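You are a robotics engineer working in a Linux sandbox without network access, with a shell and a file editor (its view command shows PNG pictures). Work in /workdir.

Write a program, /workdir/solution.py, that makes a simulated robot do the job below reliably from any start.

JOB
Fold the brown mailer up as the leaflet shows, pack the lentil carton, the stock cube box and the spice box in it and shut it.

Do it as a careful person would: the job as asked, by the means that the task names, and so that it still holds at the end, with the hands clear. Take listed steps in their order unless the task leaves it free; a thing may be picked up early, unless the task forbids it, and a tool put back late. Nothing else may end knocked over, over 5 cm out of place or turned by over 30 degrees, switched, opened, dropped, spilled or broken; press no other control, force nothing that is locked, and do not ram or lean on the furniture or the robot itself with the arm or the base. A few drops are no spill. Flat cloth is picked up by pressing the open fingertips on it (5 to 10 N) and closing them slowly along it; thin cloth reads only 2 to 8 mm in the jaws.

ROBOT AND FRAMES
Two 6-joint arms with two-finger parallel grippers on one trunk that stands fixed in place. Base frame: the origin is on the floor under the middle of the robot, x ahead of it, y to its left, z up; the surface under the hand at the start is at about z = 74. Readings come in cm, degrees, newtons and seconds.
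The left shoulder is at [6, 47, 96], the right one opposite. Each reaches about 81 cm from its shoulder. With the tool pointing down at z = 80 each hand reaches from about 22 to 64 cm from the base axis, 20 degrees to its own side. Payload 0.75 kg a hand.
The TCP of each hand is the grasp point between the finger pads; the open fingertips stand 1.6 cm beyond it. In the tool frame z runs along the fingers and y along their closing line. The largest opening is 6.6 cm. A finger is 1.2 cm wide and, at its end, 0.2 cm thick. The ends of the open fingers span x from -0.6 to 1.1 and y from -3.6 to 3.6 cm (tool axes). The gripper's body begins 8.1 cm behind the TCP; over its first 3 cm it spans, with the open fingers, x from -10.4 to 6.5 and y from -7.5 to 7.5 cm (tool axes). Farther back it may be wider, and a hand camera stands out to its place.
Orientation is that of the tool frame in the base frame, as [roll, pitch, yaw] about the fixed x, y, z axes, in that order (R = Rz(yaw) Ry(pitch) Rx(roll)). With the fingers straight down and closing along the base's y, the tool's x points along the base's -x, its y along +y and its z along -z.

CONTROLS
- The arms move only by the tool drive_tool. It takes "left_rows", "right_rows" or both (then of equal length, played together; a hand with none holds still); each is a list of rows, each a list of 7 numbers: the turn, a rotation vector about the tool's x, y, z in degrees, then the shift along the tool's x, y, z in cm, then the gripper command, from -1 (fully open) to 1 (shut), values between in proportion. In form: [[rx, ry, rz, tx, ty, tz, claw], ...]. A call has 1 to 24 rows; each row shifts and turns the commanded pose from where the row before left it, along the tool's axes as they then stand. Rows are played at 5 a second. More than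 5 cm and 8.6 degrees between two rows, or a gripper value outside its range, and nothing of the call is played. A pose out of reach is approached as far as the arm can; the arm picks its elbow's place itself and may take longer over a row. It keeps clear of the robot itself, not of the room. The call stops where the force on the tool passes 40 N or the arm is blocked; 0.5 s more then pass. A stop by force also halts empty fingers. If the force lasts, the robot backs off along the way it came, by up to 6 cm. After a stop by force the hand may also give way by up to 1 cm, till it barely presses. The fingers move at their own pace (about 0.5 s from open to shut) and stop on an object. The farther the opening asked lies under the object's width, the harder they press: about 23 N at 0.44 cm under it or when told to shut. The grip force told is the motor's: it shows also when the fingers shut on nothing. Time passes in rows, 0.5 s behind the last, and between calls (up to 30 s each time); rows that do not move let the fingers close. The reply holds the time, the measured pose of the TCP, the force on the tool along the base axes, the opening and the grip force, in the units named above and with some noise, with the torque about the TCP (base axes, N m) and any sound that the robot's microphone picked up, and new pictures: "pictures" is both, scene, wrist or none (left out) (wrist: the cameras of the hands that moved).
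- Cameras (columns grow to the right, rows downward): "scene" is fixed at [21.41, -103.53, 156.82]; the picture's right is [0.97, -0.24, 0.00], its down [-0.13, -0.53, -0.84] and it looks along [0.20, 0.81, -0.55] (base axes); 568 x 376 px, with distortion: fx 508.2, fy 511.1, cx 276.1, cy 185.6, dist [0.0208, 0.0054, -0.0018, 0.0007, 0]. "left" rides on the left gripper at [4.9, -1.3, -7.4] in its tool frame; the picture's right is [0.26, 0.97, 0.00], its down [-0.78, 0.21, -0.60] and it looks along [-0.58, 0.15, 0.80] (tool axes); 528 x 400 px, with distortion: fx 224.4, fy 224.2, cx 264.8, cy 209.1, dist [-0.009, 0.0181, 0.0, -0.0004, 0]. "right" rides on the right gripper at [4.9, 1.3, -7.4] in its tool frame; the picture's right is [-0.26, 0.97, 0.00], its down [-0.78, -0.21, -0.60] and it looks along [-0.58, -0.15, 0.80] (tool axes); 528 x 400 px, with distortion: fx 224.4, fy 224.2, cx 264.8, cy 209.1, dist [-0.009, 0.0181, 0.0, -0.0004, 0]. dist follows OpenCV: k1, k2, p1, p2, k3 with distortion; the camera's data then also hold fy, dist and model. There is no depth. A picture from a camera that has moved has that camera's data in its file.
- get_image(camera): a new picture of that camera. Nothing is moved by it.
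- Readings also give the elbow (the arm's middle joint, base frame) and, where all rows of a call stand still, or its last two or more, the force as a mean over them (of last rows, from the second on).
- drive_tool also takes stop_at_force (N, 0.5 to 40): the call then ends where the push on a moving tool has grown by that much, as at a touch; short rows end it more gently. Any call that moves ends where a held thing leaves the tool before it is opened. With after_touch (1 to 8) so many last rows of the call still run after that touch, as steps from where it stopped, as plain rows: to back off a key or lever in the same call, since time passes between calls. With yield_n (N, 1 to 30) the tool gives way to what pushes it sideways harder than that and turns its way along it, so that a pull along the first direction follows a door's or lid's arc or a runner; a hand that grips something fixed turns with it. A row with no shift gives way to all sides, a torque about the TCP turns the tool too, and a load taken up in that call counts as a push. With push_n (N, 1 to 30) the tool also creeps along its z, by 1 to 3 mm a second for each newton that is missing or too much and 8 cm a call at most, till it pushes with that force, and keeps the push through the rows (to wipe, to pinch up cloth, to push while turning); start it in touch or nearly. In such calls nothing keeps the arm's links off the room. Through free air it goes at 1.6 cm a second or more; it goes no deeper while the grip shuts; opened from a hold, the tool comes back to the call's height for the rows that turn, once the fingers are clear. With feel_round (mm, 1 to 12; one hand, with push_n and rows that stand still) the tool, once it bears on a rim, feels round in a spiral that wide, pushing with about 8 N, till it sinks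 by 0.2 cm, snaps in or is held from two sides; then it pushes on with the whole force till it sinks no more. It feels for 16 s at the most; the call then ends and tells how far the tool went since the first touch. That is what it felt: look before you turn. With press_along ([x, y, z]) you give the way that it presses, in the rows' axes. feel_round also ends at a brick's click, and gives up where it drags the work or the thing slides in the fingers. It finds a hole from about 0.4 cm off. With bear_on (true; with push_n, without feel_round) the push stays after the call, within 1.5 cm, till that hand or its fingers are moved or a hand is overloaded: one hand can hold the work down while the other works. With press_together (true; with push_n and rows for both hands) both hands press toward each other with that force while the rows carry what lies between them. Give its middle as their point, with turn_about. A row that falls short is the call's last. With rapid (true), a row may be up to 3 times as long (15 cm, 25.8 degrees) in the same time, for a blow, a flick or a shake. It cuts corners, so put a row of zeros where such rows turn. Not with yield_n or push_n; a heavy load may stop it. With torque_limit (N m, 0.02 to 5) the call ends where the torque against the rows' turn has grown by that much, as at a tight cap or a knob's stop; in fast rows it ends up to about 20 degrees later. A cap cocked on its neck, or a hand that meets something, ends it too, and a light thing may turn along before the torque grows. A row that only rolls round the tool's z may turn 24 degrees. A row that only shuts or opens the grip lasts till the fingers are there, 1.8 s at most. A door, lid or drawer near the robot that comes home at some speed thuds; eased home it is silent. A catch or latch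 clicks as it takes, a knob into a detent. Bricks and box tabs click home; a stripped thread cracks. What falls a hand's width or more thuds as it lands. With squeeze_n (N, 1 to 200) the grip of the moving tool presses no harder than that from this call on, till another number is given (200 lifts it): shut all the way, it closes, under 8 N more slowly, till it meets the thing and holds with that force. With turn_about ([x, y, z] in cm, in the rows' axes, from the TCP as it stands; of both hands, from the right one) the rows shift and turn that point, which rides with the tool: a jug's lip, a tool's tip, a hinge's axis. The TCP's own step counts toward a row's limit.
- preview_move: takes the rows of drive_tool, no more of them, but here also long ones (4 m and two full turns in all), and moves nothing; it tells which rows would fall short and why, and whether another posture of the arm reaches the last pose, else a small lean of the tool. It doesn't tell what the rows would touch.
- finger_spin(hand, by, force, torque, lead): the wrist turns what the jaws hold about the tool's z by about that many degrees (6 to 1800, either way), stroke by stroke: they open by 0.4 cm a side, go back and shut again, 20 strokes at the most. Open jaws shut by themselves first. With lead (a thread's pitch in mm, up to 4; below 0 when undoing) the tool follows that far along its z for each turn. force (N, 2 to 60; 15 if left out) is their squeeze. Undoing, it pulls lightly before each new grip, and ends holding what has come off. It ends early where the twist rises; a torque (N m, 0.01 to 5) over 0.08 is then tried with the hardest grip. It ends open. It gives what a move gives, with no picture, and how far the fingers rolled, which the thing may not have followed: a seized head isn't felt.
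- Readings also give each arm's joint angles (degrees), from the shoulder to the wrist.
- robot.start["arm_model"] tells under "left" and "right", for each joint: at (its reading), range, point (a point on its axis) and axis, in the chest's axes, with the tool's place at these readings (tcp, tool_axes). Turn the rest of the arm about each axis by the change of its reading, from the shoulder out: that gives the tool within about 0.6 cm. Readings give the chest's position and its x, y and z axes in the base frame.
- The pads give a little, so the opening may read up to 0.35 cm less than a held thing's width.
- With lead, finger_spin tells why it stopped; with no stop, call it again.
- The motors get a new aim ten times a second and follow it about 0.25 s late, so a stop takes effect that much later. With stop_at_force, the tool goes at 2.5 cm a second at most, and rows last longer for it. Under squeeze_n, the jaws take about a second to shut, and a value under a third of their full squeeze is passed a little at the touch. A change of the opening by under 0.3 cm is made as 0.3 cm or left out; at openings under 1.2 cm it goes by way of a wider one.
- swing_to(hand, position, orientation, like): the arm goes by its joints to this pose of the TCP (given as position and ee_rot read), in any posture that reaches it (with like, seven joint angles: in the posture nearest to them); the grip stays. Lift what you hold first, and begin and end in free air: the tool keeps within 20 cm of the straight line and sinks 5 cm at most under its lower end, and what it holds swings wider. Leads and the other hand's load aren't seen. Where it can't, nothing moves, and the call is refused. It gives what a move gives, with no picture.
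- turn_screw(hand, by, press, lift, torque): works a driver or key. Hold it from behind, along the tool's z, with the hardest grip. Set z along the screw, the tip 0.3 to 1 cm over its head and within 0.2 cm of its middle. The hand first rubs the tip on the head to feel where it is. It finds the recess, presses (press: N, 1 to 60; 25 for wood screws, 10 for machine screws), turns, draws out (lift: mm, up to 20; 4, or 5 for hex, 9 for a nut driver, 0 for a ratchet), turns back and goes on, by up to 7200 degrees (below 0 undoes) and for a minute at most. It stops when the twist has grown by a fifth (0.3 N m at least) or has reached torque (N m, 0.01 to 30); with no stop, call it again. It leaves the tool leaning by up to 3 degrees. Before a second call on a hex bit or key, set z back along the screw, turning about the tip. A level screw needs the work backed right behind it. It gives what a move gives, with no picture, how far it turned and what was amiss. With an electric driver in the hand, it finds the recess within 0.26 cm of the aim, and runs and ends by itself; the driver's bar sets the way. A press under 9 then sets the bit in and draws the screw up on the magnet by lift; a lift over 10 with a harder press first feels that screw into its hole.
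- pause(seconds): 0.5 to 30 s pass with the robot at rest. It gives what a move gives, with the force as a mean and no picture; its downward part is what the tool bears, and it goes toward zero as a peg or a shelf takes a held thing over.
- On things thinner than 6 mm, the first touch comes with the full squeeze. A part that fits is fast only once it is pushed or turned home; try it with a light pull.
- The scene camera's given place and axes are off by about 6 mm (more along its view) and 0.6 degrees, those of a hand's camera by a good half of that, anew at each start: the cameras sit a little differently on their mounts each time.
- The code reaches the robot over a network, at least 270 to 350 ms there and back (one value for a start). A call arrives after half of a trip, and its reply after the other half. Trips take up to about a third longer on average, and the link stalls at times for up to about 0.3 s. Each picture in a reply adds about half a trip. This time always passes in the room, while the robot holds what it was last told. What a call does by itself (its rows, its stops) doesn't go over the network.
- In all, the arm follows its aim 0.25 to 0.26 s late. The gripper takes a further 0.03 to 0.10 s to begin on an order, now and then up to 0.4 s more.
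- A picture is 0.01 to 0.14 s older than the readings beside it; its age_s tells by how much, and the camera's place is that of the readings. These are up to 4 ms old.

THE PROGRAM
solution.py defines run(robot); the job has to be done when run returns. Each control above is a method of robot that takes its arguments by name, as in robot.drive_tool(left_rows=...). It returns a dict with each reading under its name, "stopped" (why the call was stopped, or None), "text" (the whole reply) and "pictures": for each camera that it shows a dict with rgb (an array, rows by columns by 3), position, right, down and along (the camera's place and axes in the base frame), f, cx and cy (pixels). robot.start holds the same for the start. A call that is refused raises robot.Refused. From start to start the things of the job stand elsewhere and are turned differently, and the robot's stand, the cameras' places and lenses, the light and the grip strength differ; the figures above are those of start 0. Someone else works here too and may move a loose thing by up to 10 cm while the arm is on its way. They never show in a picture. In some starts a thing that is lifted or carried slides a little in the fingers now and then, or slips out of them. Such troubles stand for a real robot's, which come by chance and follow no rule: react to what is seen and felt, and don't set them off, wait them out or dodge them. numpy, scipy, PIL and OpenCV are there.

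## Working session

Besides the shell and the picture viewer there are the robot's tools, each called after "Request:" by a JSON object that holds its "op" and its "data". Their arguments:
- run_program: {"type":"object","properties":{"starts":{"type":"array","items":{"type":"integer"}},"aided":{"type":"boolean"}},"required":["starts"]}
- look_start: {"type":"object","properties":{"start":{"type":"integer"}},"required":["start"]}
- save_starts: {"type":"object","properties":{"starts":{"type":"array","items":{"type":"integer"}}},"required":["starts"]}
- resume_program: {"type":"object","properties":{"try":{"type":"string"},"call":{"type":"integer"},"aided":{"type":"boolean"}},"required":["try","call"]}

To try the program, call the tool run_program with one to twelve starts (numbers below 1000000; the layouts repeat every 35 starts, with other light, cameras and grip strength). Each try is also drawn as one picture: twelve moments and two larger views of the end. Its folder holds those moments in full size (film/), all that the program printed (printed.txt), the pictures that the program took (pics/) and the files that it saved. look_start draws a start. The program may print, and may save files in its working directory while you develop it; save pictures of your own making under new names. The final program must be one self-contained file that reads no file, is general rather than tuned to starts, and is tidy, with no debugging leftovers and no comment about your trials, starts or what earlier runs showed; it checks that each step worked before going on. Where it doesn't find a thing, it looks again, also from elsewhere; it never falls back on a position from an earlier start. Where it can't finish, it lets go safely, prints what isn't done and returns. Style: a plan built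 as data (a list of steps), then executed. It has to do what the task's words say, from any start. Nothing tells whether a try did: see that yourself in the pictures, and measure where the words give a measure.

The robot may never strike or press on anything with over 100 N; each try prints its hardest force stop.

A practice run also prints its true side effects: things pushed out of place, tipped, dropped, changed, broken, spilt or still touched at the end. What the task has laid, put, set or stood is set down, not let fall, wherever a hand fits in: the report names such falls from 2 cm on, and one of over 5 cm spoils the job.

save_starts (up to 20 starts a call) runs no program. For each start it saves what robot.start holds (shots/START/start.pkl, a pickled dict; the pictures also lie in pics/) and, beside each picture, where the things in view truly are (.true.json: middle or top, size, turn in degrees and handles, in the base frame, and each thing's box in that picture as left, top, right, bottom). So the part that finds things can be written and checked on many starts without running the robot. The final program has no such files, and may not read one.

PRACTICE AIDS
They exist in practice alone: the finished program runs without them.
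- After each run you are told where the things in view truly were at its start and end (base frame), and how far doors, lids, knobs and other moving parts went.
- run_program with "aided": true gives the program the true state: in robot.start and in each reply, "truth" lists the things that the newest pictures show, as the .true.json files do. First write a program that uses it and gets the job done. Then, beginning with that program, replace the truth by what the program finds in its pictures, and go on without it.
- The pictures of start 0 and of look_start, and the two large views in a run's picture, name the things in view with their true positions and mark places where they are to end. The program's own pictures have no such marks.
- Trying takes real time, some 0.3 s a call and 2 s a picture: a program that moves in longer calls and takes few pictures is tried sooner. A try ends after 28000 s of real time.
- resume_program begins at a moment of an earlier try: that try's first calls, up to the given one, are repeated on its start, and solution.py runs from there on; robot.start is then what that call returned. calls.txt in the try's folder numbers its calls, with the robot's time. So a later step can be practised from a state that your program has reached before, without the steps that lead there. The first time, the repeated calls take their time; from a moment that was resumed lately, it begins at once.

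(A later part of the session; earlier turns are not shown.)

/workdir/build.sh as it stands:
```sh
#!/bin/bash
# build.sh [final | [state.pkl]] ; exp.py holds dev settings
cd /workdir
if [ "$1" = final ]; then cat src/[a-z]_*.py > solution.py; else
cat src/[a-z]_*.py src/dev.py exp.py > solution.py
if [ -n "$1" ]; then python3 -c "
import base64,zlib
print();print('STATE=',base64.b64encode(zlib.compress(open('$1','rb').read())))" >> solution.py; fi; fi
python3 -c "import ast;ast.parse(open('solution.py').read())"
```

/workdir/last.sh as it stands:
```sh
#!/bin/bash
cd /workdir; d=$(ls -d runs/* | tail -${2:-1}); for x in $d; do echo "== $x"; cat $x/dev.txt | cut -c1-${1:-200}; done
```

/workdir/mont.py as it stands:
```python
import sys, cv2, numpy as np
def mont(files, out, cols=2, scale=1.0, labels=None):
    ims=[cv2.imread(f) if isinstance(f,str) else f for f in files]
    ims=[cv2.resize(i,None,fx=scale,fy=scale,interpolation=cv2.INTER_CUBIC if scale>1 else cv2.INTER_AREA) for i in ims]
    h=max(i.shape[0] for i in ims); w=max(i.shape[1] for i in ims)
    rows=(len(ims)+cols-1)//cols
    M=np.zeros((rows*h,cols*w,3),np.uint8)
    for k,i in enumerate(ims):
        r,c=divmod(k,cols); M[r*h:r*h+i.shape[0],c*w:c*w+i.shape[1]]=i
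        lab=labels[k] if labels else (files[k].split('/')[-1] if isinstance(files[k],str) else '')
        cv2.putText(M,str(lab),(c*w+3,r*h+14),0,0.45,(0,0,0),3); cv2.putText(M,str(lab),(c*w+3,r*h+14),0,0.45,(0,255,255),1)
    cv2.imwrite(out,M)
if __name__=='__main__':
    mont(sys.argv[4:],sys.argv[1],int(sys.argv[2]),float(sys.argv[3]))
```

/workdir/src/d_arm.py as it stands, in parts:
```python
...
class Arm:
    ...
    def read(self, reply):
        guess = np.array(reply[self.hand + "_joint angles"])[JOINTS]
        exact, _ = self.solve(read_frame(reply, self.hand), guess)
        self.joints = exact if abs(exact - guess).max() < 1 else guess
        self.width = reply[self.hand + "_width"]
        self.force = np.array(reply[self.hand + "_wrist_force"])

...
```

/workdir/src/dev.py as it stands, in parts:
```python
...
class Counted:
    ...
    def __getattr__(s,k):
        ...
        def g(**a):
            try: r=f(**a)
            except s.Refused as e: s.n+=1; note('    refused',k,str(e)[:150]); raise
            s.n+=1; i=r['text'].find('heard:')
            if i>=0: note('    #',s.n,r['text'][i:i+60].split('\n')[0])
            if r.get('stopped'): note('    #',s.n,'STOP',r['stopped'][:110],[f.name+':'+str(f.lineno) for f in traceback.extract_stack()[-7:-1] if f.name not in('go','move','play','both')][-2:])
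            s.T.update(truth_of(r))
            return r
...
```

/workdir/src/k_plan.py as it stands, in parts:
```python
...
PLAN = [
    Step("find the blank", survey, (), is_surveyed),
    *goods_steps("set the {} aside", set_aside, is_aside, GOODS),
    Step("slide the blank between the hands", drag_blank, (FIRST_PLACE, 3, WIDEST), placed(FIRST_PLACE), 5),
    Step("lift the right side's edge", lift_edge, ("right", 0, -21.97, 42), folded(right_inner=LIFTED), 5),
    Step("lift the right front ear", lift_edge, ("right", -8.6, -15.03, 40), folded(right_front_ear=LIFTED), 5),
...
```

```bash
cd /workdir && ls -ld --time-style=full-iso runs/06[0-2]* | cut -c30-; ls -l --time-style=full-iso exp.py; nproc; for s in 14 0; do sed -n '/^17 /,/^18 /p;/^22 /,/^23 /p' runs/062_start$s/dev.txt | cut -c1-230; done; sed -n '/^15 /,$p' runs/062_start1/dev.txt | cut -c1-250; python3 view.py 62 >/dev/null; grep -n "hand.go" solution.py | sed -n '/astride/p;/lead(/p' | cut -c1-100
```

```text
 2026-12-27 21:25:19.060174563 +0000 runs/060_start14
 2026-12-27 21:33:18.636194790 +0000 runs/061_start14
 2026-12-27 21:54:21.084248038 +0000 runs/062_start0
 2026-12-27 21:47:07.064229732 +0000 runs/062_start1
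 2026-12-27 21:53:16.736245324 +0000 runs/062_start14
 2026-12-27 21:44:26.968222979 +0000 runs/062_start2
-rw-r--r-- 1 agent agent 1 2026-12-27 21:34:08.940196912 +0000 exp.py
2
17 roll the right side in #372
  try
    # 381 STOP stopped in row 9 (right hand): the held thing left the tool; the commanded pose is now the measured one ['counted:1808', 'roll_side:1455']
    # 387 STOP stopped in row 6 (right hand): the force on the tool passed its limit at 40 N (the readings are from after the ['counted:1808', 'roll_side:1461']
  FAILED: stopped in row 6 (right hand): the force on the tool passed its limit at 40 N (the readings are from
   [fail] [-1.1 -0.9] -0.2 t7 Lt=95 Li=85 Rfe=90 Ro=90 Rt=77 Ri=102 | l [-4.   7.6  5.6] e[0. 0. 0.] w0.0 F[-2. -1.  1.] r [-5.1 -9.8  4.5] e[0. 0. 0.] w1.44 F[-0. -3. -1.]
  look [40.1 10.7] 2.1 q[0.7] err [-0.1 -0. ] 0.2 Rfe=98/90 Ro=88/90 Rt=97/77 Ri=92/102
18 press the sides home #403
22 make room between them #469
  try
  lenti r [38.7  3.9] 1 s0.67 in [0.4 3.2] 0 err [ 0.1 -0.1] 0
  stock r [38.6 -2.8] 1 s0.55 in [ 0.2 -3.6] -0 err [-0.  -0.1] 1
  inside q[0.95] err [ 0. -0.] 0.9 le 0.7..5.7 st -5.8..-1.3
  lenti r [39.   5.7] 1 s0.68 in [0.6 4.2] 0 err [0.1 0.2] 1
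  stock r [38.7 -4. ] 1 s0.52 in [ 0.1 -5.5] 0 err [-0.  0.] -0
  inside q[0.94] err [-0.1  0. ] 0.9 le 1.7..6.8 st -7.8..-3.2
  try
  lenti r [38.9  5.5] 0 s0.67 in [0.5 4.1] -0 err [-0. -0.] 0
  stock r [38.7 -4.1] 1 s0.53 in [ 0.1 -5.5] 0 err [-0.1 -0.1] -0
  inside q[0.95] err [-0.1 -0.1] 0.8 le 1.6..6.6 st -7.8..-3.3
  lenti r [39.1  6.3] -0 s0.68 in [0.6 4.7] -1 err [0.  0.2] -0
  stock r [38.8 -3.9] 1 s0.53 in [ 0.2 -5.5] 0 err [-0. -0.] -0
  inside q[0.96] err [-0.1 -0. ] 0.8 le 2.1..7.3 st -7.8..-3.3
23 pack the spice box #499
17 roll the right side in #381
  try
    # 392 heard: click, click
    # 395 STOP stopped in row 7 (right hand): the force on the tool passed its limit at 40 N (the readings are from after the ['counted:1808', 'roll_side:1461']
  FAILED: stopped in row 7 (right hand): the force on the tool passed its limit at 40 N (the readings are from
   [fail] [-1.7 -2.2] -1.1 t9 Lbe=90 Lt=95 Rfe=90 Ro=90 Rt=81 Ri=98 | l [-4.7  6.8  5.7] e[0. 0. 0.] w0.0 F[-0. -3.  2.] r [ -5.7 -11.    4.3] e[0. 0. 0.] w1.81 F[-4. -5. -4.]
    # 400 STOP stopped in row 4 (right hand): the held thing left the tool; the commanded pose is now the measured one ['back_off:1795', 'back_off:1667']
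  look [39.4  9.4] 1.4 q[0.76] err [-0.  -0.1] -0.3 Lt=102/95 Rfe=78/90 Ro=86/90 Rt=70/82 Ri=121/97
18 press the sides home #412
22 make room between them #505
  try
  lenti r [38.5  4.6] -0 s0.55 in [0.2 3.1] 0 err [-0.1 -0.2] -0
  stock r [38.7 -2.1] -0 s0.59 in [ 0.4 -3.5] 0 err [-0.1 -0.2] -0
  inside q[0.98] err [-0.2 -0.1] 0.2 le 0.6..5.7 st -5.8..-1.3
  lenti r [38.9  6.4] -1 s0.60 in [0.3 4.4] -1 err [0.  0.1] -0
  stock r [39.  -3.4] -0 s0.60 in [ 0.5 -5.4] 0 err [ 0. -0.] -0
  inside q[0.98] err [-0.1 -0. ] 0.1 le 1.8..6.9 st -7.6..-3.1
  try
  lenti r [38.7  6.1] -2 s0.58 in [0.3 4.3] -1 err [-0.1 -0.1] -1
  stock r [38.8 -3.5] -1 s0.60 in [ 0.5 -5.4] -0 err [-0.1 -0.1] -1
  inside q[0.98] err [-0.2 -0.2] 0.1 le 1.7..6.9 st -7.6..-3.1
  lenti r [39.   6.8] -1 s0.58 in [0.5 4.8] -1 err [0.1 0.1] -0
  stock r [39.  -3.4] -1 s0.60 in [ 0.5 -5.4] 0 err [-0.  -0.1] -0
  inside q[0.97] err [-0.1 -0.1] -0.0 le 2.2..7.3 st -7.6..-3.1
23 pack the spice box #534
15 roll the left side in #331
  try
    # 343 STOP stopped in row 9 (left hand): the held thing left the tool; the commanded pose is now the measured one ['counted:1808', 'roll_side:1455']
  look [41.3  4.4] 5.8 q[0.81] err [ 0.  -0.1] -0.0 Lfe=83/89 Lo=63/52 Lt=36/31 Li=87/71
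  try
    # 373 STOP stopped in row 10 (left hand): the force on the tool passed its limit at 40 N (the readings are from after the ['counted:1808', 'roll_side:1451']
  FAILED: stopped in row 10 (left hand): the force on the tool passed its limit at 40 N (the readings are from
   [fail] [-0.  -0.1] 0.1 t0 Lfe=103 Lbe=105 Lo=58 Li=82 Rfe=92 | l [-2.5  8.5  7.5] e[0. 0. 0.] w3.64 F[-1.  2.  4.] r [-1.7 -4.5  0.4] e[0. 0. 0.] w0.0 F[-2. -4.  2.]
  look [41.2  4.2] 5.7 q[0.87] err [-0.  -0.1] -0.2 Lfe=82/93 Lo=52/51 Lt=35/31 Li=90/71
  try
    # 400 STOP stopped in row 10 (left hand): the force on the tool passed its limit at 40 N (the readings are from after the ['counted:1808', 'roll_side:1451']
  FAILED: stopped in row 10 (left hand): the force on the tool passed its limit at 40 N (the readings are from
   [fail] [-0.  -0.1] -0.3 t0 Lfe=107 Lbe=108 Lo=57 Lt=38 Li=82 Rfe=92 | l [-2.6  8.6  7.5] e[0. 0. 0.] w3.64 F[-2.  2.  4.] r [-1.8 -4.5  0.3] e[0. 0. 0.] w0.0 F[-4. -5.  3.]
  look [41.3  4.3] 5.7 q[0.79] err [-0. -0.] -0.2 Lfe=82/93 Lo=51/50 Lt=54/31 Li=138/71
FAILED at 15 roll the left side in: stopped in row 10 (left hand): the force on the tool passed its limit at 40 N (the readings are from after the stop); the commanded pose is now the measured one
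1450:    hand.go(lead(-23, 6.5, 0), lead(-19, 6, 0), lead(-14.5, 7, 0, 1), lead(-11.5, 7.6, 0, 0.8),
1451:    hand.go(lead(-9.4, 7.9, 2.5, 0.5), lead(-8.4, 7.6, 3, 0.5), lead(-7.9, 6.6, 3.7, 0.4),
1453:    hand.go(*[astride(*spot) for spot in ((-7.9, 5.6, 55), (-7.5, 5.2, 48), (-7, 4.8, 40), (-6.
1455:    hand.go(*[astride(*spot) for spot in ((-5.8, 2.1), (-6.1, 1.5), (-6.5, 1.1), (-6.9, 1), (-7
```

```bash
cd /workdir && sed -i 's|^d=sorted(glob.glob(.runs/\*.))\[-1\] if.*|d=sorted(glob.glob("runs/*"))[-1] if args[0]=="last" else glob.glob("runs/%03d_start%s"%(int(args[0].split(".")[0]),args[0].split(".")[1] if "." in args[0] else "*"))[0]|' view.py && python3 view.py 62.14 fail && sed -n '375,392p' runs/062_start14/calls.txt | cut -c1-150; sed -n '/^15 /,/^18 /p' runs/062_start14/dev.txt | grep look
```

```text
runs/062_start14 3
375 737.2 s drive_tool
376 742.8 s drive_tool
377 744.8 s drive_tool
378 749.0 s drive_tool
379 752.2 s drive_tool
380 756.4 s drive_tool
381 760.0 s drive_tool
382 761.0 s drive_tool
383 762.2 s drive_tool
384 764.0 s drive_tool
385 765.8 s drive_tool
386 767.0 s drive_tool
387 769.0 s drive_tool
388 769.3 s get_image
389 769.8 s get_image
390 770.2 s get_image
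391 771.9 s drive_tool
392 773.5 s drive_tool
  look [41.9  4. ] 4.9 q[0.81] err [-0.1  0. ] 0.2 Lfe=80/90 Lo=88/90 Lt=98/79 Li=89/100
  look [41.6 10.6] 0.7 q[0.77] err [-0.1 -0. ] -0.1 Lt=98/81 Li=89/98
  look [40.1 10.7] 2.1 q[0.7] err [-0.1 -0. ] 0.2 Rfe=98/90 Ro=88/90 Rt=97/77 Ri=92/102
```

View /workdir/v/a.png

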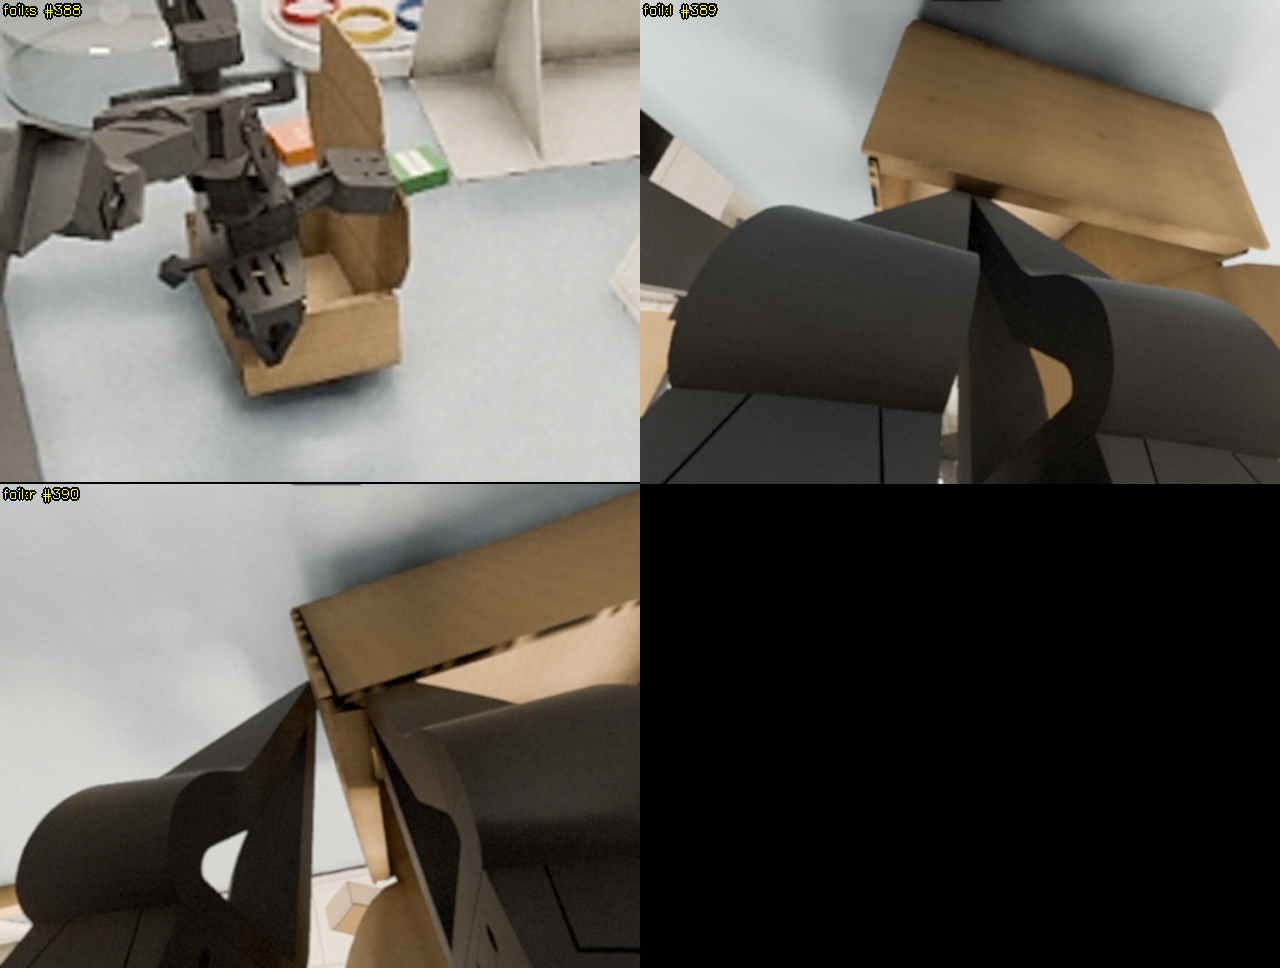

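```bash
cd /workdir && python3 - <<'E'
p='src/dev.py'; s=open(p).read()
s=s.replace("if f.name not in('go','move','play','both')][-2:])","if f.name not in('go','move','play','both','counted')][-1:])")
s=s.replace("r['stopped'][:110]","r['stopped'][:62]")
open(p,'w').write(s)
E
cat > exp.py <<'E'
TRACE={'roll_side','cams'}; LAST=15; PLAN[15]=PLAN[15]._replace(tries=1)
E
./build.sh runs/062_start1/state_15.pkl
```

```text
(no output)
```

Request:
{"op": "resume_program", "data": {"try": "062_start1", "call": 331, "aided": true}}

```text
start 1: the program ran to its end; ended at 715 s after 53 calls; force stops 0; side effects: none; picture: runs/063_start1/film.png
truly, at the start (base frame, cm): brown mailer middle [31.2, -1.5, 74.1], turned -68.0 degrees; lentil carton middle [43.7, 27.7, 74.9], turned -89.0 degrees; brown mailer inside top [31.6, -1.4, 74.3], turned -68.0 degrees; stock cube box middle [53.2, 21.8, 74.9], turned -88.0 degrees; spice box middle [54.1, -15.7, 74.9], turned -126.0 degrees; brown mailer right outer wall middle [36.1, -13.3, 74.1], turned to -0.0 degrees (shut 90.0, open 0.0); brown mailer right wall top middle [37.3, -16.3, 74.1], turned to 0.0 degrees (shut 90.0, open 0.0); brown mailer right front ear middle [27.8, -16.0, 74.1], turned to -0.0 degrees (shut 90.0, open 0.0); brown mailer right inner wall middle [38.5, -19.2, 74.1], turned to 0.0 degrees (shut 90.0, open 0.0); brown mailer right back ear middle [43.8, -9.4, 74.1], turned to 0.0 degrees (shut 90.0, open 0.0); brown mailer left back ear middle [34.6, 13.0, 74.1], turned to 0.0 degrees (shut 90.0, open 0.0); brown mailer left wall top middle [25.1, 13.3, 74.1], turned to 0.0 degrees (shut 90.0, open 0.0); brown mailer left outer wall middle [26.3, 10.3, 74.1], turned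 to -0.0 degrees (shut 90.0, open 0.0); brown mailer front wall middle [23.1, -4.9, 74.1], turned to 0.0 degrees (shut 90.0, open 0.0); brown mailer left inner wall middle [23.9, 16.2, 74.1], turned to 0.0 degrees (shut 90.0, open 0.0); brown mailer back wall middle [39.3, 1.9, 74.1], turned to -0.0 degrees (shut 90.0, open 0.0)
truly, at the end (base frame, cm): brown mailer middle [41.7, 4.5, 74.1], turned -84.0 degrees; lentil carton middle [50.8, 36.9, 74.9], turned -81.0 degrees; brown mailer inside top [42.1, 4.5, 74.3], turned -84.0 degrees; stock cube box middle [56.0, 28.5, 74.9], turned -80.0 degrees; spice box middle [59.0, -21.8, 74.9], turned -90.0 degrees; brown mailer left lid wing middle [46.5, 15.9, 85.8], turned to 1.4 degrees (shut 90.0, open 0.0); brown mailer left wall top middle [40.7, 13.9, 80.0], turned to 79.9 degrees (shut 90.0, open 0.0); brown mailer right inner wall middle [43.8, -14.5, 75.0], turned to 15.2 degrees (shut 90.0, open 0.0); brown mailer right front ear middle [39.4, -5.2, 77.0], turned to 93.1 degrees (shut 90.0, open 0.0); brown mailer right lid wing middle [48.9, -5.6, 85.8], turned to -1.3 degrees (shut 90.0, open 0.0); brown mailer left outer wall middle [40.7, 14.3, 77.1], turned to 89.6 degrees (shut 90.0, open 0.0); brown mailer left inner wall middle [40.8, 13.6, 77.2], turned to 99.2 degrees (shut 90.0, open 0.0); brown mailer right wall top middle [43.4, -11.4, 74.2], turned to 0.5 degrees (shut 90.0, open 0.0); brown mailer right outer wall middle [43.1, -8.2, 74.2], turned to 0.2 degrees (shut 90.0, open 0.0); brown mailer right back ear middle [46.1, -4.4, 77.0], turned to 93.5 degrees (shut 90.0, open 0.0); brown mailer tuck flap middle [47.8, 5.1, 94.0], turned to -0.0 degrees (shut 90.0, open 0.0)
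truly, parts that move: brown mailer right outer wall turns from 90 (shut) to 0 (open) degrees: -0 at the start, -0.2 to 2 on the way, 0.2 at the end; brown mailer right wall top turns from 90 (shut) to 0 (open) degrees: 0 at the start, 0 to 5.2 on the way, 0.5 at the end; brown mailer right front ear turns from 90 (shut) to 0 (open) degrees: -0 at the start, -36.6 to 161.8 on the way, 93.1 at the end; brown mailer right inner wall turns from 90 (shut) to 0 (open) degrees: 0 at the start, 0 to 41 on the way, 15.2 at the end; brown mailer right back ear turns from 90 (shut) to 0 (open) degrees: 0 at the start, -15.2 to 162.6 on the way, 93.5 at the end; brown mailer left back ear turns from 90 (shut) to 0 (open) degrees: 0 at the start, -38.6 to 159 on the way, 89.5 at the end; brown mailer left wall top turns from 90 (shut) to 0 (open) degrees: 0 at the start, -0.5 to 96.9 on the way, 79.9 at the end; brown mailer left outer wall turns from 90 (shut) to 0 (open) degrees: -0 at the start, -0.2 to 89.7 on the way, 89.6 at the end
done
```

```bash
cd /workdir; ./last.sh 200 | sed -E 's/ R(fe|be|o|t)=[0-9/]+//g; s/ r \[.*//'; python3 view.py last roll:l
```

```text
== runs/063_start1
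15 roll the left side in #331
  try
   [roll1445] [ 0.2 -0.2] -0.8 t0 Lfe=95 |
   [roll1445] [ 0.1 -0.2] -0.8 t0 Lfe=95 |
   [roll1447] [ 0.1 -0.3] -0.8 t0 Lfe=95 | l [-0.1 21.6  2.8] e[-0.1  0.   0. ] w5.0 F[-4.  1.  4.]
   [roll1448] [ 0.1 -0.3] -0.8 t0 Lfe=95 Lo=23 | l [-0.1 21.4  9. ] e[-0.1 -0.2 -0.1] w5.0 F[ 6. -1. -5.]
   [roll1450] [ 0.1 -0.3] -0.8 t0 Lfe=95 Lo=77 Lt=5 Li=25 | l [-3.2 11.3  7. ] e[ 0.1  0.2 -0.2] w1.5 F[-4.  4.  3.]
   [roll1451] [ 0.1 -0.3] -0.8 t0 Lfe=95 Lo=84 Lt=79 Li=44 | l [-3.3  9.   4. ] e[ 0.  -0.  -0.1] w3.57 F[-3.  1.  9.]
   [roll1453] [ 0.1 -0.3] -0.8 t0 Lfe=91 Lo=88 Lt=97 Li=39 | l [-3.3  7.7  2.7] e[-0.  -0.1  0. ] w4.28 F[-4.  7.  4.]
    # 356 STOP stopped in row 9 (left hand): the held thing left the tool; th ['roll_side:1455']
   [roll1455] [-0.1 -0. ] -0.3 t0 Lfe=90 Lo=90 Lt=78 Li=101 | l [-3.   9.4  2.5] e[ 0.3 -0.   0.5] w1.05 F[ 4. -6. -4.]
   [roll1457] [-0.1 -0. ] -0.3 t0 Lfe=90 Lo=90 Lt=79 Li=101 | l [-3.   9.4  2.5] e[ 0.3 -0.   0.5] w0.88 F[ 2. -3.  0.]
    # 363 heard: click, click
   [roll1458] [ 0.  -0.1] -0.3 t0 Lfe=90 Lo=90 Lt=80 Li=100 | l [-2.9  9.4  1.9] e[ 0.4 -0.   0.6] w0.92 F[-0.  1. 15.]
   [roll1459] [ 0.  -0.1] -0.3 t0 Lfe=90 Lo=90 Lt=80 Li=100 | l [-2.9  9.4  1.8] e[ 0.4 -0.   0.5] w0.88 F[-1.  0.  6.]
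   [roll1460] [ 0.  -0.1] -0.3 t0 Lfe=90 Lo=90 Lt=80 Li=99 | l [-3.   9.4  1.7] e[ 0.3 -0.1  0.4] w1.5 F[-0.  2.  1.]
   [roll1461] [ 0.  -0.1] -0.3 t0 Lfe=90 Lo=90 Lt=80 Li=99 | l [-3.2 17.9 13.6] e[ 0.3 -0.1  0.6] w1.5 F[ 6. -3. -3.]
   [roll1465] [-0.1 -0. ] -0.3 t0 Lfe=90 Lo=90 Lt=80 Li=99 |
  look [41.3  4.2] 5.6 q[0.83] err [ 0. -0.] -0.3 Lfe=80/90 Lo=89/90 Lt=101/80 Li=85/99
end #384
done
runs/063_start1 11
```

View /workdir/v/a.png

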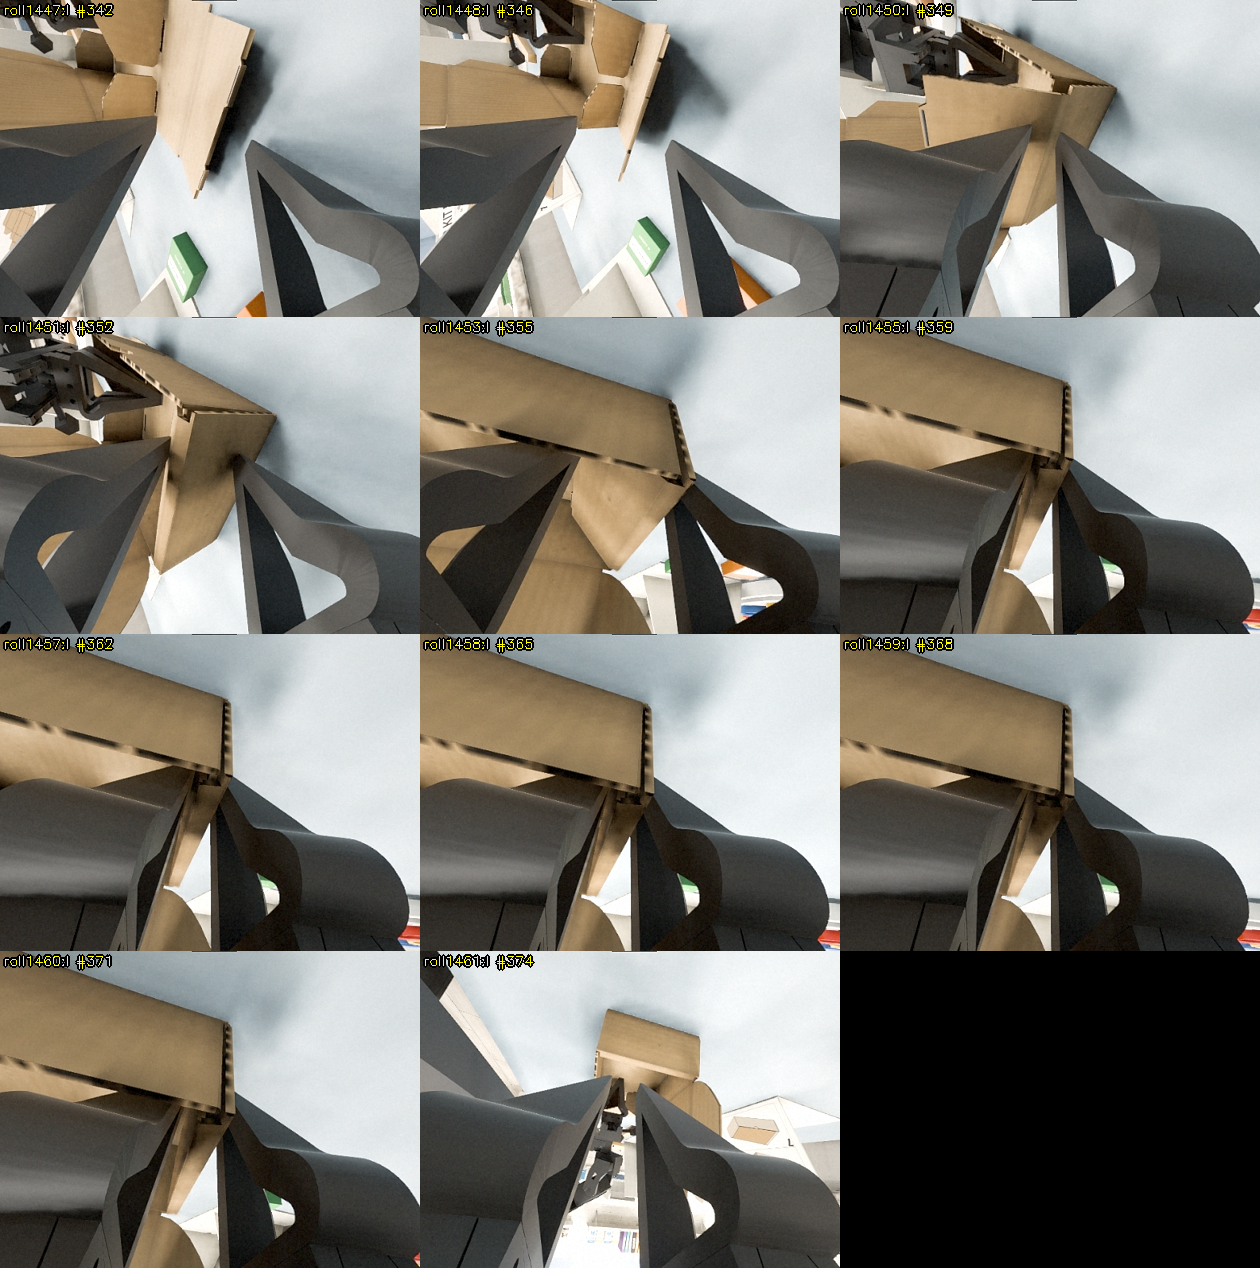

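```bash
cd /workdir && sed -n '/^25 /,/^26 /p' runs/062_start14/dev.txt | cut -c1-200; sed -n '/^21 /,/^22 /p;/^26 /,/^28 /p' runs/062_start0/dev.txt | cut -c1-220; cat dry.py
```

```text
25 crease the tuck flap #521
  try
  look [38.5  1.8] 0.3 q[0.73] err [-0. -0.] 0.3 lid=1/1 flap=86/60 Li=90/85
  try
  look [38.6  1.6] 0.5 q[0.73] err [-0.1 -0. ] 0.4 lid=1/1 flap=72/60
26 fold the left wing in #556
21 pack the stock cube box #460
  try
  stock s [56.1 27.5] -4 s0.68 err [ 0.3 -0.4] -12
  stock l [55.8 28.1] 8 s0.61 err [-0.   0.2] 1
  stock l [55.8 28.1] 8 s0.60 err [-0.   0.2] 1
    # 471 STOP stopped in row 5 (left hand): the held thing left the tool; the commanded pose is now the measured one ['counted:1808', 'pack:1207']
  FAILED: stopped in row 5 (left hand): the held thing left the tool; the commanded pose is now the measured o
   [fail] [ 0.1 -0.2] -0.2 t0 Lt=95 Li=84 Rt=93 | l [13.6 25.9  4.6] e[0. 0. 0.] w0.0 F[-3.  2. -0.] r [ -6.6 -21.6  15.6] e[0. 0. 0.] w6.55 F[-1. -1. -0.]
  try
  stock s [56.1 28. ] 4 s0.68 err [ 0.3 -0. ] -4
  stock l [55.8 28.2] 7 s0.61 err [0.  0.2] -0
  stock l [55.9 28.2] 7 s0.60 err [0.1 0.2] -0
  stock l [38.8 -2.1] 0 s0.60 in [ 0.4 -3.7] 0 err [-0.  -0.1] 0
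  inside q[0.98] err [-0.1  0.1] 0.3 st -6.0..-1.5
22 make room between them #505
26 fold the left wing in #581
  try
  look [38.5  2.3] -0.1 q[0.78] err [-0.  -0.1] 0.0 Li=90/84 Lw=93/97
27 fold the right wing in #599
  try
  look [37.5  1.8] -6.3 q[0.77] err [-0.2 -0.1] 0.1 Li=90/84 Rw=25/24
  try
  look [37.4  1.8] -6.2 q[0.72] err [-0.2 -0.1] 0.1 Li=90/85 Rw=92/95
28 shut the lid #635
"""kinematic dry run of the whole plan: python3 dry.py layout [v]"""
import glob,pickle,sys,traceback,numpy as np,lib0
G={'__name__':'sol'}; exec(''.join(open(f).read() for f in sorted(glob.glob('src/[a-z]_*.py'))),G); globals().update({k:v for k,v in G.items() if not k.startswith('__')})
from scipy.spatial import cKDTree
np.set_printoptions(linewidth=200,suppress=True,precision=1)
def boxpts(x,y,z,d=0.8):
    g=np.stack(np.meshgrid(*[np.linspace(a,b,int(abs(b-a)/d)+2) for a,b in (x,y,z)],indexing='ij'),-1)
    m=np.ones(g.shape[:3],bool); m[1:-1,1:-1,1:-1]=False; return g[m]
BODY={h:dict(rail=boxpts((-3.2,3.2),(-7.5,7.5),(-8.1,-12.5),1.3),cam=boxpts((3.2,6.5),(-SIDE[h]*1.3-2.3,-SIDE[h]*1.3+2.3),(-7,-11),1.3),stalk=boxpts((-10.4,-3),(-1.2,1.2),(-8.1,-11),1.3),wrist=boxpts((-3.2,3.2),(-3.2,3.2),(-12.5,-24),2)) for h in HANDS}
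def gripper(hand,w):
    sh=[(x,f*(w/2+y),1.68-d) for f in (-1,1) for d in np.arange(0,8.1,1) for x in (-0.1-0.34*d,0.9+0.21*d) for y in (0.09*d,0.42*d)]
    return dict(finger=np.array(sh),**BODY[hand])
_g=np.stack(np.meshgrid(np.arange(-12,29,0.6),np.arange(-22.4,22.5,0.6)),-1).reshape(-1,2)
PP={n:np.c_[_g[in_panel(n,_g)],np.full(in_panel(n,_g).sum(),0.15)] for n in PANELS}
def card(box,angles): fr=panel_frames(angles); return box.out(np.concatenate([fr[n].out(PP[n]) for n in PANELS]))
def cyl(p,x,y,r,h): return np.hypot(np.maximum(np.hypot(p[:,0]-x,p[:,1]-y)-r,0),np.maximum(p[:,2]-TABLE-h,0)).min()
def good_gap(p,good,place):
    q=abs(place.into(p)-(0,0,0.9))-(good.length/2,good.width/2,0.9); return np.linalg.norm(np.maximum(q,0),axis=1).min()
def fresh(i=14):
    st=pickle.load(open(f'shots/{i}/start.pkl','rb'))
    class R: start=st; Refused=KeyError
    c=Cell(R); T=lib0.truth(i); m=T['brown mailer']; c.box=on_table(m['centre'][0]+0.8,m['centre'][1],m['yaw']+90)
    c.goods={g:on_table(T[g.name]['centre'][0]+0.8,T[g.name]['centre'][1],T[g.name]['yaw']+90) for g in GOODS}
    return c
LOW=[]
def dry(i,verbose=False,steps=range(1,99),limit=1.5):
    cell=fresh(i); worst={}; ctx={}
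    def keep(k,d,lim=limit):
        if d<worst.get(k,(lim,))[0]: worst[k]=(d,[f.lineno for f in traceback.extract_stack() if f.filename=='<string>' and f.name not in('go','move','play','both','swing','lift_off')][-1:])
    def test(h,j,w,swing=False):
        a=cell.arms[h]; tool=a.nominal(j); m=np.minimum(j-a.limits[:,0],a.limits[:,1]-j); keep(f'{h[0]}.j{m.argmin()+1}',m.min(),5)
        if not swing: keep(f'{h[0]}.sing',abs(j[4]),8)
        o=cell.arms['left' if h=='right' else 'right']; op=o.nominal(o.joints).out(np.concatenate(list(gripper(o.hand,o.opening).values()))); P=gripper(h,w)
        if np.linalg.norm(o.nominal(o.joints).p-tool.p)<30: keep('hands',cKDTree(op).query(tool.out(np.concatenate(list(P.values()))))[0].min(),2.5)
        for k,p in P.items():
            p=tool.out(p); n=f'{h[0]}.{k}'+('~' if swing else '')
            if k!='finger' or swing: keep(n+'-table',p[:,2].min()-TABLE,1); keep(n+'-card',ctx['tree'].query(p)[0].min(),limit if swing else 0.8)
            if ctx.get('n',0) in range(4,19): LOW.append(p[p[:,2]<TABLE+5])
            keep(n+'-platform',np.maximum(p[:,0]-17.5,p[:,2]-85).min(),1); keep(n+'-marble',min(cyl(p,40.8,-37,8,3),cyl(p,40.8,-37,3.5,9))); keep(n+'-hub',cyl(p,26.8,-36,5,6)); keep(n+'-cover',cyl(p,35.8,57,10,11))
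            for g,pl in cell.goods.items():
                if g not in ctx['args'] or k!='finger': keep(n+'-'+g.name[:5],good_gap(p,g,pl),limit if k!='finger' else 0.6)
    def play(commands,**o):
        for h,fr in commands.items():
            a=cell.arms[h]
            for j,(_,w) in list(zip(ctx[h],fr))[::2]+[(a.aim,fr[-1])]: a.joints=j; a.opening=w; test(h,j,w)
            a.width=a.opening if a.opening>0 else next((g.width for g in ctx['args'] if g in GOODS),6.0)
            if verbose: print('   ',h[0],len(fr),a.aim.round().astype(int),cell.box.into(a.tip.p))
    for h,a in cell.arms.items():
        def cf(j,lag,push,h=h,a=a): ctx.setdefault(h,[]).append(j); return a.nominal(j)
        a.command_for=cf
    move=cell.move
    def mv(**k): ctx['left']=[];ctx['right']=[]; move(**k)
    def swing_to(hand,like,**k):
        a=cell.arms[hand]; j0,j1=a.joints,np.delete(like,2)
        for s in np.linspace(0,1,12): test(hand,j0+s*(j1-j0),a.opening,True)
        a.joints=j1
        if verbose: print('    swing',hand[0],j1.round().astype(int))
        return dict(stopped=None,text='')
    cell.robot.swing_to=swing_to; cell.play=play; cell.move=mv; cell.settle=lambda *a:None; cell.picture=lambda *a:None
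    def look(cell,expected=None):
        cell.angles.update(expected or {}); ctx['tree']=cKDTree(card(cell.box,cell.angles))
        for h in cell.hands.values(): make_ready(h)
    G['look']=look; G['find_good']=lambda c,g:c.goods[g]; G['fit_good']=lambda c,p,g,guess:(guess,1)
    ctx['args']=(); look(cell); worst.clear()
    for n,step in enumerate(PLAN):
        if n not in steps: continue
        ctx['n']=n; ctx['args']=step.arguments; before=cell.box
        try: step.action(cell,*step.arguments); ok=step.check(cell)
        except Failed as e: ok=f'FAILED {e} {[f.lineno for f in traceback.extract_tb(sys.exc_info()[2])][1:3]}'
        if step.action in (drag_blank,slide_box):
            for s in np.linspace(0,1,6):
                p=card(before.toward(cell.box,s),cell.angles); LOW.append(p[p[:,2]<TABLE+3]); keep('card-marble',cyl(p,40.8,-37,8,3)); keep('card-hub',cyl(p,26.8,-36,5,6))
                for g,pl in cell.goods.items(): keep('card-'+g.name[:5],good_gap(p,g,pl),3)
        if worst or ok is not True and ok is not np.True_ or verbose: print(i,n,step.words[:24],'' if ok is True or ok is np.True_ else ok,' '.join(f'{k}:{d:.1f}{l}' for k,(d,l) in worst.items()))
        worst.clear()
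    return cell
if __name__=='__main__': dry(int(sys.argv[1]),len(sys.argv)>2)
```

```bash
cd /workdir && ls && wc -l src/* && cat build.sh exp.py && cat src/a_geom.py src/b_model.py
```

```text
T0.npy
T1.npy
build.sh
dry.py
exp.py
fing.py
last.sh
lay.py
lib0.py
lib_exp.py
mont.py
mv0.py
old
outline.py
outline2.py
ov.py
pics
rgb1.npy
runs
s1.py
shots
solution.py
src
start0
sum.py
t1.py
t10.py
t11.py
t12.py
t13.py
t2.py
t3.py
t4.py
t5.py
t6.py
t7.py
t8.py
t9.py
v
view.py
  137 src/a_geom.py
   99 src/b_model.py
  180 src/c_cam.py
  136 src/d_arm.py
  116 src/dev.py
  205 src/e_cell.py
  123 src/f_find.py
  125 src/g_track.py
  257 src/i_goods.py
  319 src/j_fold.py
  117 src/k_plan.py
 1814 total
#!/bin/bash
# build.sh [final | [state.pkl]] ; exp.py holds dev settings
cd /workdir
if [ "$1" = final ]; then cat src/[a-z]_*.py > solution.py; else
cat src/[a-z]_*.py src/dev.py exp.py > solution.py
if [ -n "$1" ]; then python3 -c "
import base64,zlib
print();print('STATE=',base64.b64encode(zlib.compress(open('$1','rb').read())))" >> solution.py; fi; fi
python3 -c "import ast;ast.parse(open('solution.py').read())"
TRACE={'roll_side','cams'}; LAST=15; PLAN[15]=PLAN[15]._replace(tries=1)
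"""Fold a roll-end mailer, pack three small boxes in it and shut it, with two soft arms.

Lengths are in cm and angles in degrees.  The mailer's frame has its origin on the table under the
middle of the floor panel, x toward the lid, y to the left and z up.
"""
import re
from typing import Callable, NamedTuple

import cv2
import numpy as np
from scipy.ndimage import map_coordinates

TABLE = 74.0
HANDS = ("left", "right")
SIDE = {"left": 1, "right": -1}
X, Y, Z = np.eye(3)


class Failed(Exception):
    """A step could not be done."""


# ---------------------------------------------------------------- geometry

def vec(*values):
    return np.array(values, float)


def unit(v):
    v = np.asarray(v, float)
    return v / np.linalg.norm(v, axis=-1, keepdims=True)


def sind(angle):
    return np.sin(np.radians(angle))


def cosd(angle):
    return np.cos(np.radians(angle))


def turn(rotvec):
    """The rotation matrix of a rotation vector in degrees."""
    return cv2.Rodrigues(np.radians(np.asarray(rotvec, float)))[0]


def rotvec(matrix):
    return np.degrees(cv2.Rodrigues(np.ascontiguousarray(matrix))[0].ravel())


def rot_x(angle):
    return turn([angle, 0, 0])


def rot_y(angle):
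    return turn([0, angle, 0])


def rot_z(angle):
    return turn([0, 0, angle])


def nearest_rotation(matrix):
    u, _, vt = np.linalg.svd(np.asarray(matrix, float))
    return u @ vt


class Frame:
    """A place with three axes."""

    def __init__(self, p=(0, 0, 0), R=None):
        self.p = np.asarray(p, float)
        self.R = np.eye(3) if R is None else R

    def __matmul__(self, other):
        return Frame(self.p + self.R @ other.p, self.R @ other.R)

    def inverse(self):
        return Frame(-self.R.T @ self.p, self.R.T)

    def out(self, points):
        """Points of this frame, in the frame it is given in."""
        return np.asarray(points, float) @ self.R.T + self.p

    def into(self, points):
        return (np.asarray(points, float) - self.p) @ self.R

    def nudged(self, six):
        """Shifted by the first three numbers and turned by the last three, in its own axes."""
        return self @ Frame(six[:3], turn(six[3:]))

    @property
    def yaw(self):
        return np.degrees(np.arctan2(self.R[1, 0], self.R[0, 0]))

    def shifted(self, x, y, yaw):
        """Slid over the table and turned about the upright."""
        return Frame(self.p + vec(x, y, 0), rot_z(yaw) @ self.R)

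    def toward(self, other, share):
        return Frame(self.p + share * (other.p - self.p), self.R @ turn(share * rotvec(self.R.T @ other.R)))


def on_table(x, y, yaw):
    return Frame([x, y, TABLE], rot_z(yaw))


def near(a, b, distance, angle):
    gap = a.inverse() @ b
    return np.hypot(*gap.p[:2]) < distance and abs(gap.yaw) < angle


def least_squares(residuals, x, rounds=4):
    """Gauss-Newton steps; returns the solution and its information matrix."""
    x = np.array(x, float)
    for _ in range(rounds):
        r = residuals(x)
        J = np.array([residuals(x + 1e-4 * e) - r for e in np.eye(len(x))]).T / 1e-4
        information = J.T @ J
        x -= np.linalg.solve(information + 1e-9 * np.eye(len(x)), J.T @ r)
    return x, information


def climb(score, x, steps, scales):
    """Changes one number at a time, by ever smaller steps, while the score grows."""
    x = np.array(x, float)
    best = score(x)
    for scale in scales:
        for _ in range(8):
            before = best
            for change in np.r_[np.diag(steps), -np.diag(steps)] * scale:
                result = score(x + change)
                if result > best:
                    best, x = result, x + change
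            if best == before:
                break
    return x, best

# ---------------------------------------------------------------- the mailer

CARD = 0.3


def both_halves(half):
    return half + [(x, -y) for x, y in reversed(half)]


def make_panels():
    """name: (parent, a point of the crease, its axis, outline), all as the blank lies flat."""
    panels = {
        "floor": (None, None, None, both_halves([(-5.9, 9.82), (5.9, 9.82)])),
        "front": ("floor", (-5.9, 0), (0, 1, 0), both_halves([(-10.65, 0.3), (-11.05, 0.87), (-11.68, 1.05),
                                                             (-11.68, 9.5), (-5.9, 9.5)])),
        "back": ("floor", (5.9, 0), (0, -1, 0), both_halves([(5.9, 9.5), (11.7, 9.5)])),
        "lid": ("back", (11.7, 0), (0, -1, 0), both_halves([(11.7, 8.72), (23.18, 8.72)])),
        "flap": ("lid", (23.18, 0), (0, -1, 0), both_halves([(23.18, 8.25), (26.1, 8.25), (27.06, 8.05),
                                                            (27.72, 7.63), (28.17, 6.97), (28.4, 5.94)])),
    }
    ear = [(6.35, 9.5), (6.35, 14.7), (6.72, 15.03), (9.93, 15.03), (11.3, 12.55), (11.5, 9.5)]
    wing = [(12.1, 8.72), (12.3, 9.64), (12.77, 10.5), (13.76, 11.59), (15.4, 12.78), (16.97, 13.63),
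            (20.83, 13.6), (22.55, 8.72)]
    for hand, s in SIDE.items():
        for name, parent, crease, outline in (
                ("front ear", "front", 9.5, [(-x, y) for x, y in ear]),
                ("back ear", "back", 9.5, ear),
                ("outer", "floor", 9.82, [(-6.02, 9.82), (-6.02, 15.63), (6.02, 15.63), (6.02, 9.82)]),
                ("top", hand + " outer", 15.63, [(-5.68, 15.63), (-5.68, 16.32), (5.68, 16.32), (5.68, 15.63)]),
                ("inner", hand + " top", 16.32, [(-5.66, 16.32), (-5.33, 21.97), (5.33, 21.97), (5.66, 16.32)]),
                ("wing", "lid", 8.72, wing)):
            panels[f"{hand} {name}"] = (parent, (0, s * crease), (s, 0, 0), [(x, s * y) for x, y in outline])
    return panels


PANELS = make_panels()
TABS = [(x, s * 22.1) for x in (-3.1, 3.1) for s in (1, -1)]


def panel_frames(angles):
    """For each panel, the frame that takes its points from the flat blank to where they are now."""
    frames = {}
    for name, (parent, point, axis, _) in PANELS.items():
        if parent is None:
            frames[name] = Frame()
        else:
            R = turn(angles.get(name, 0.0) * np.array(axis))
            pivot = vec(*point, CARD / 2)
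            frames[name] = frames[parent] @ Frame(pivot - R @ pivot, R)
    return frames


def outline_raster(outline, scale=20):
    raster = np.zeros((50 * scale, 50 * scale), np.uint8)
    cv2.fillPoly(raster, [np.round((np.array(outline) + (15, 25)) * scale * 16).astype(np.int32)], 1, shift=4)
    return raster > 0


RASTERS = {name: outline_raster(panel[3]) for name, panel in PANELS.items()}


def in_panel(name, points):
    """Which points of the flat blank lie in this panel."""
    index = np.clip(np.round((points[..., :2] + (15, 25)) * 20), 0, 999).astype(int)
    return RASTERS[name][index[..., 1], index[..., 0]]


def panel_edges(name, step=0.45):
    """Points along a panel's outline, with the outward direction at each."""
    outline = np.c_[PANELS[name][3], np.full(len(PANELS[name][3]), CARD / 2)]
    points, outward = [], []
    for a, b in zip(outline, np.roll(outline, -1, axis=0)):
        count = max(1, int(np.linalg.norm(b - a) / step))
        normal = unit(np.cross(b - a, [0, 0, 1]))
        if in_panel(name, (a + b) / 2 + 0.15 * normal):
            normal = -normal
        for share in (np.arange(count) + 0.5) / count:
            point = a + share * (b - a)
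            if not any(abs(point[0] - x) < 1.5 and abs(point[1] - y) < 0.3 for x, y in TABS):
                points.append(point)
                outward.append(normal)
    return np.array(points), np.array(outward)


EDGES = {name: panel_edges(name) for name in PANELS}


def first_hit(frames, origin, rays):
    """How far along each ray the first panel lies (inf for none), and that panel's number."""
    depth = np.full(rays.shape[:-1], np.inf)
    which = np.full(rays.shape[:-1], -1)
    for number, (name, frame) in enumerate(frames.items()):
        start, along = frame.into(origin), rays @ frame.R
        t = (CARD / 2 - start[2]) / np.where(abs(along[..., 2]) < 1e-6, 1e-6, along[..., 2])
        hit = (t > 0) & (t < depth) & in_panel(name, start + t[..., None] * along)
        depth[hit], which[hit] = t[hit], number
    return depth, which
```

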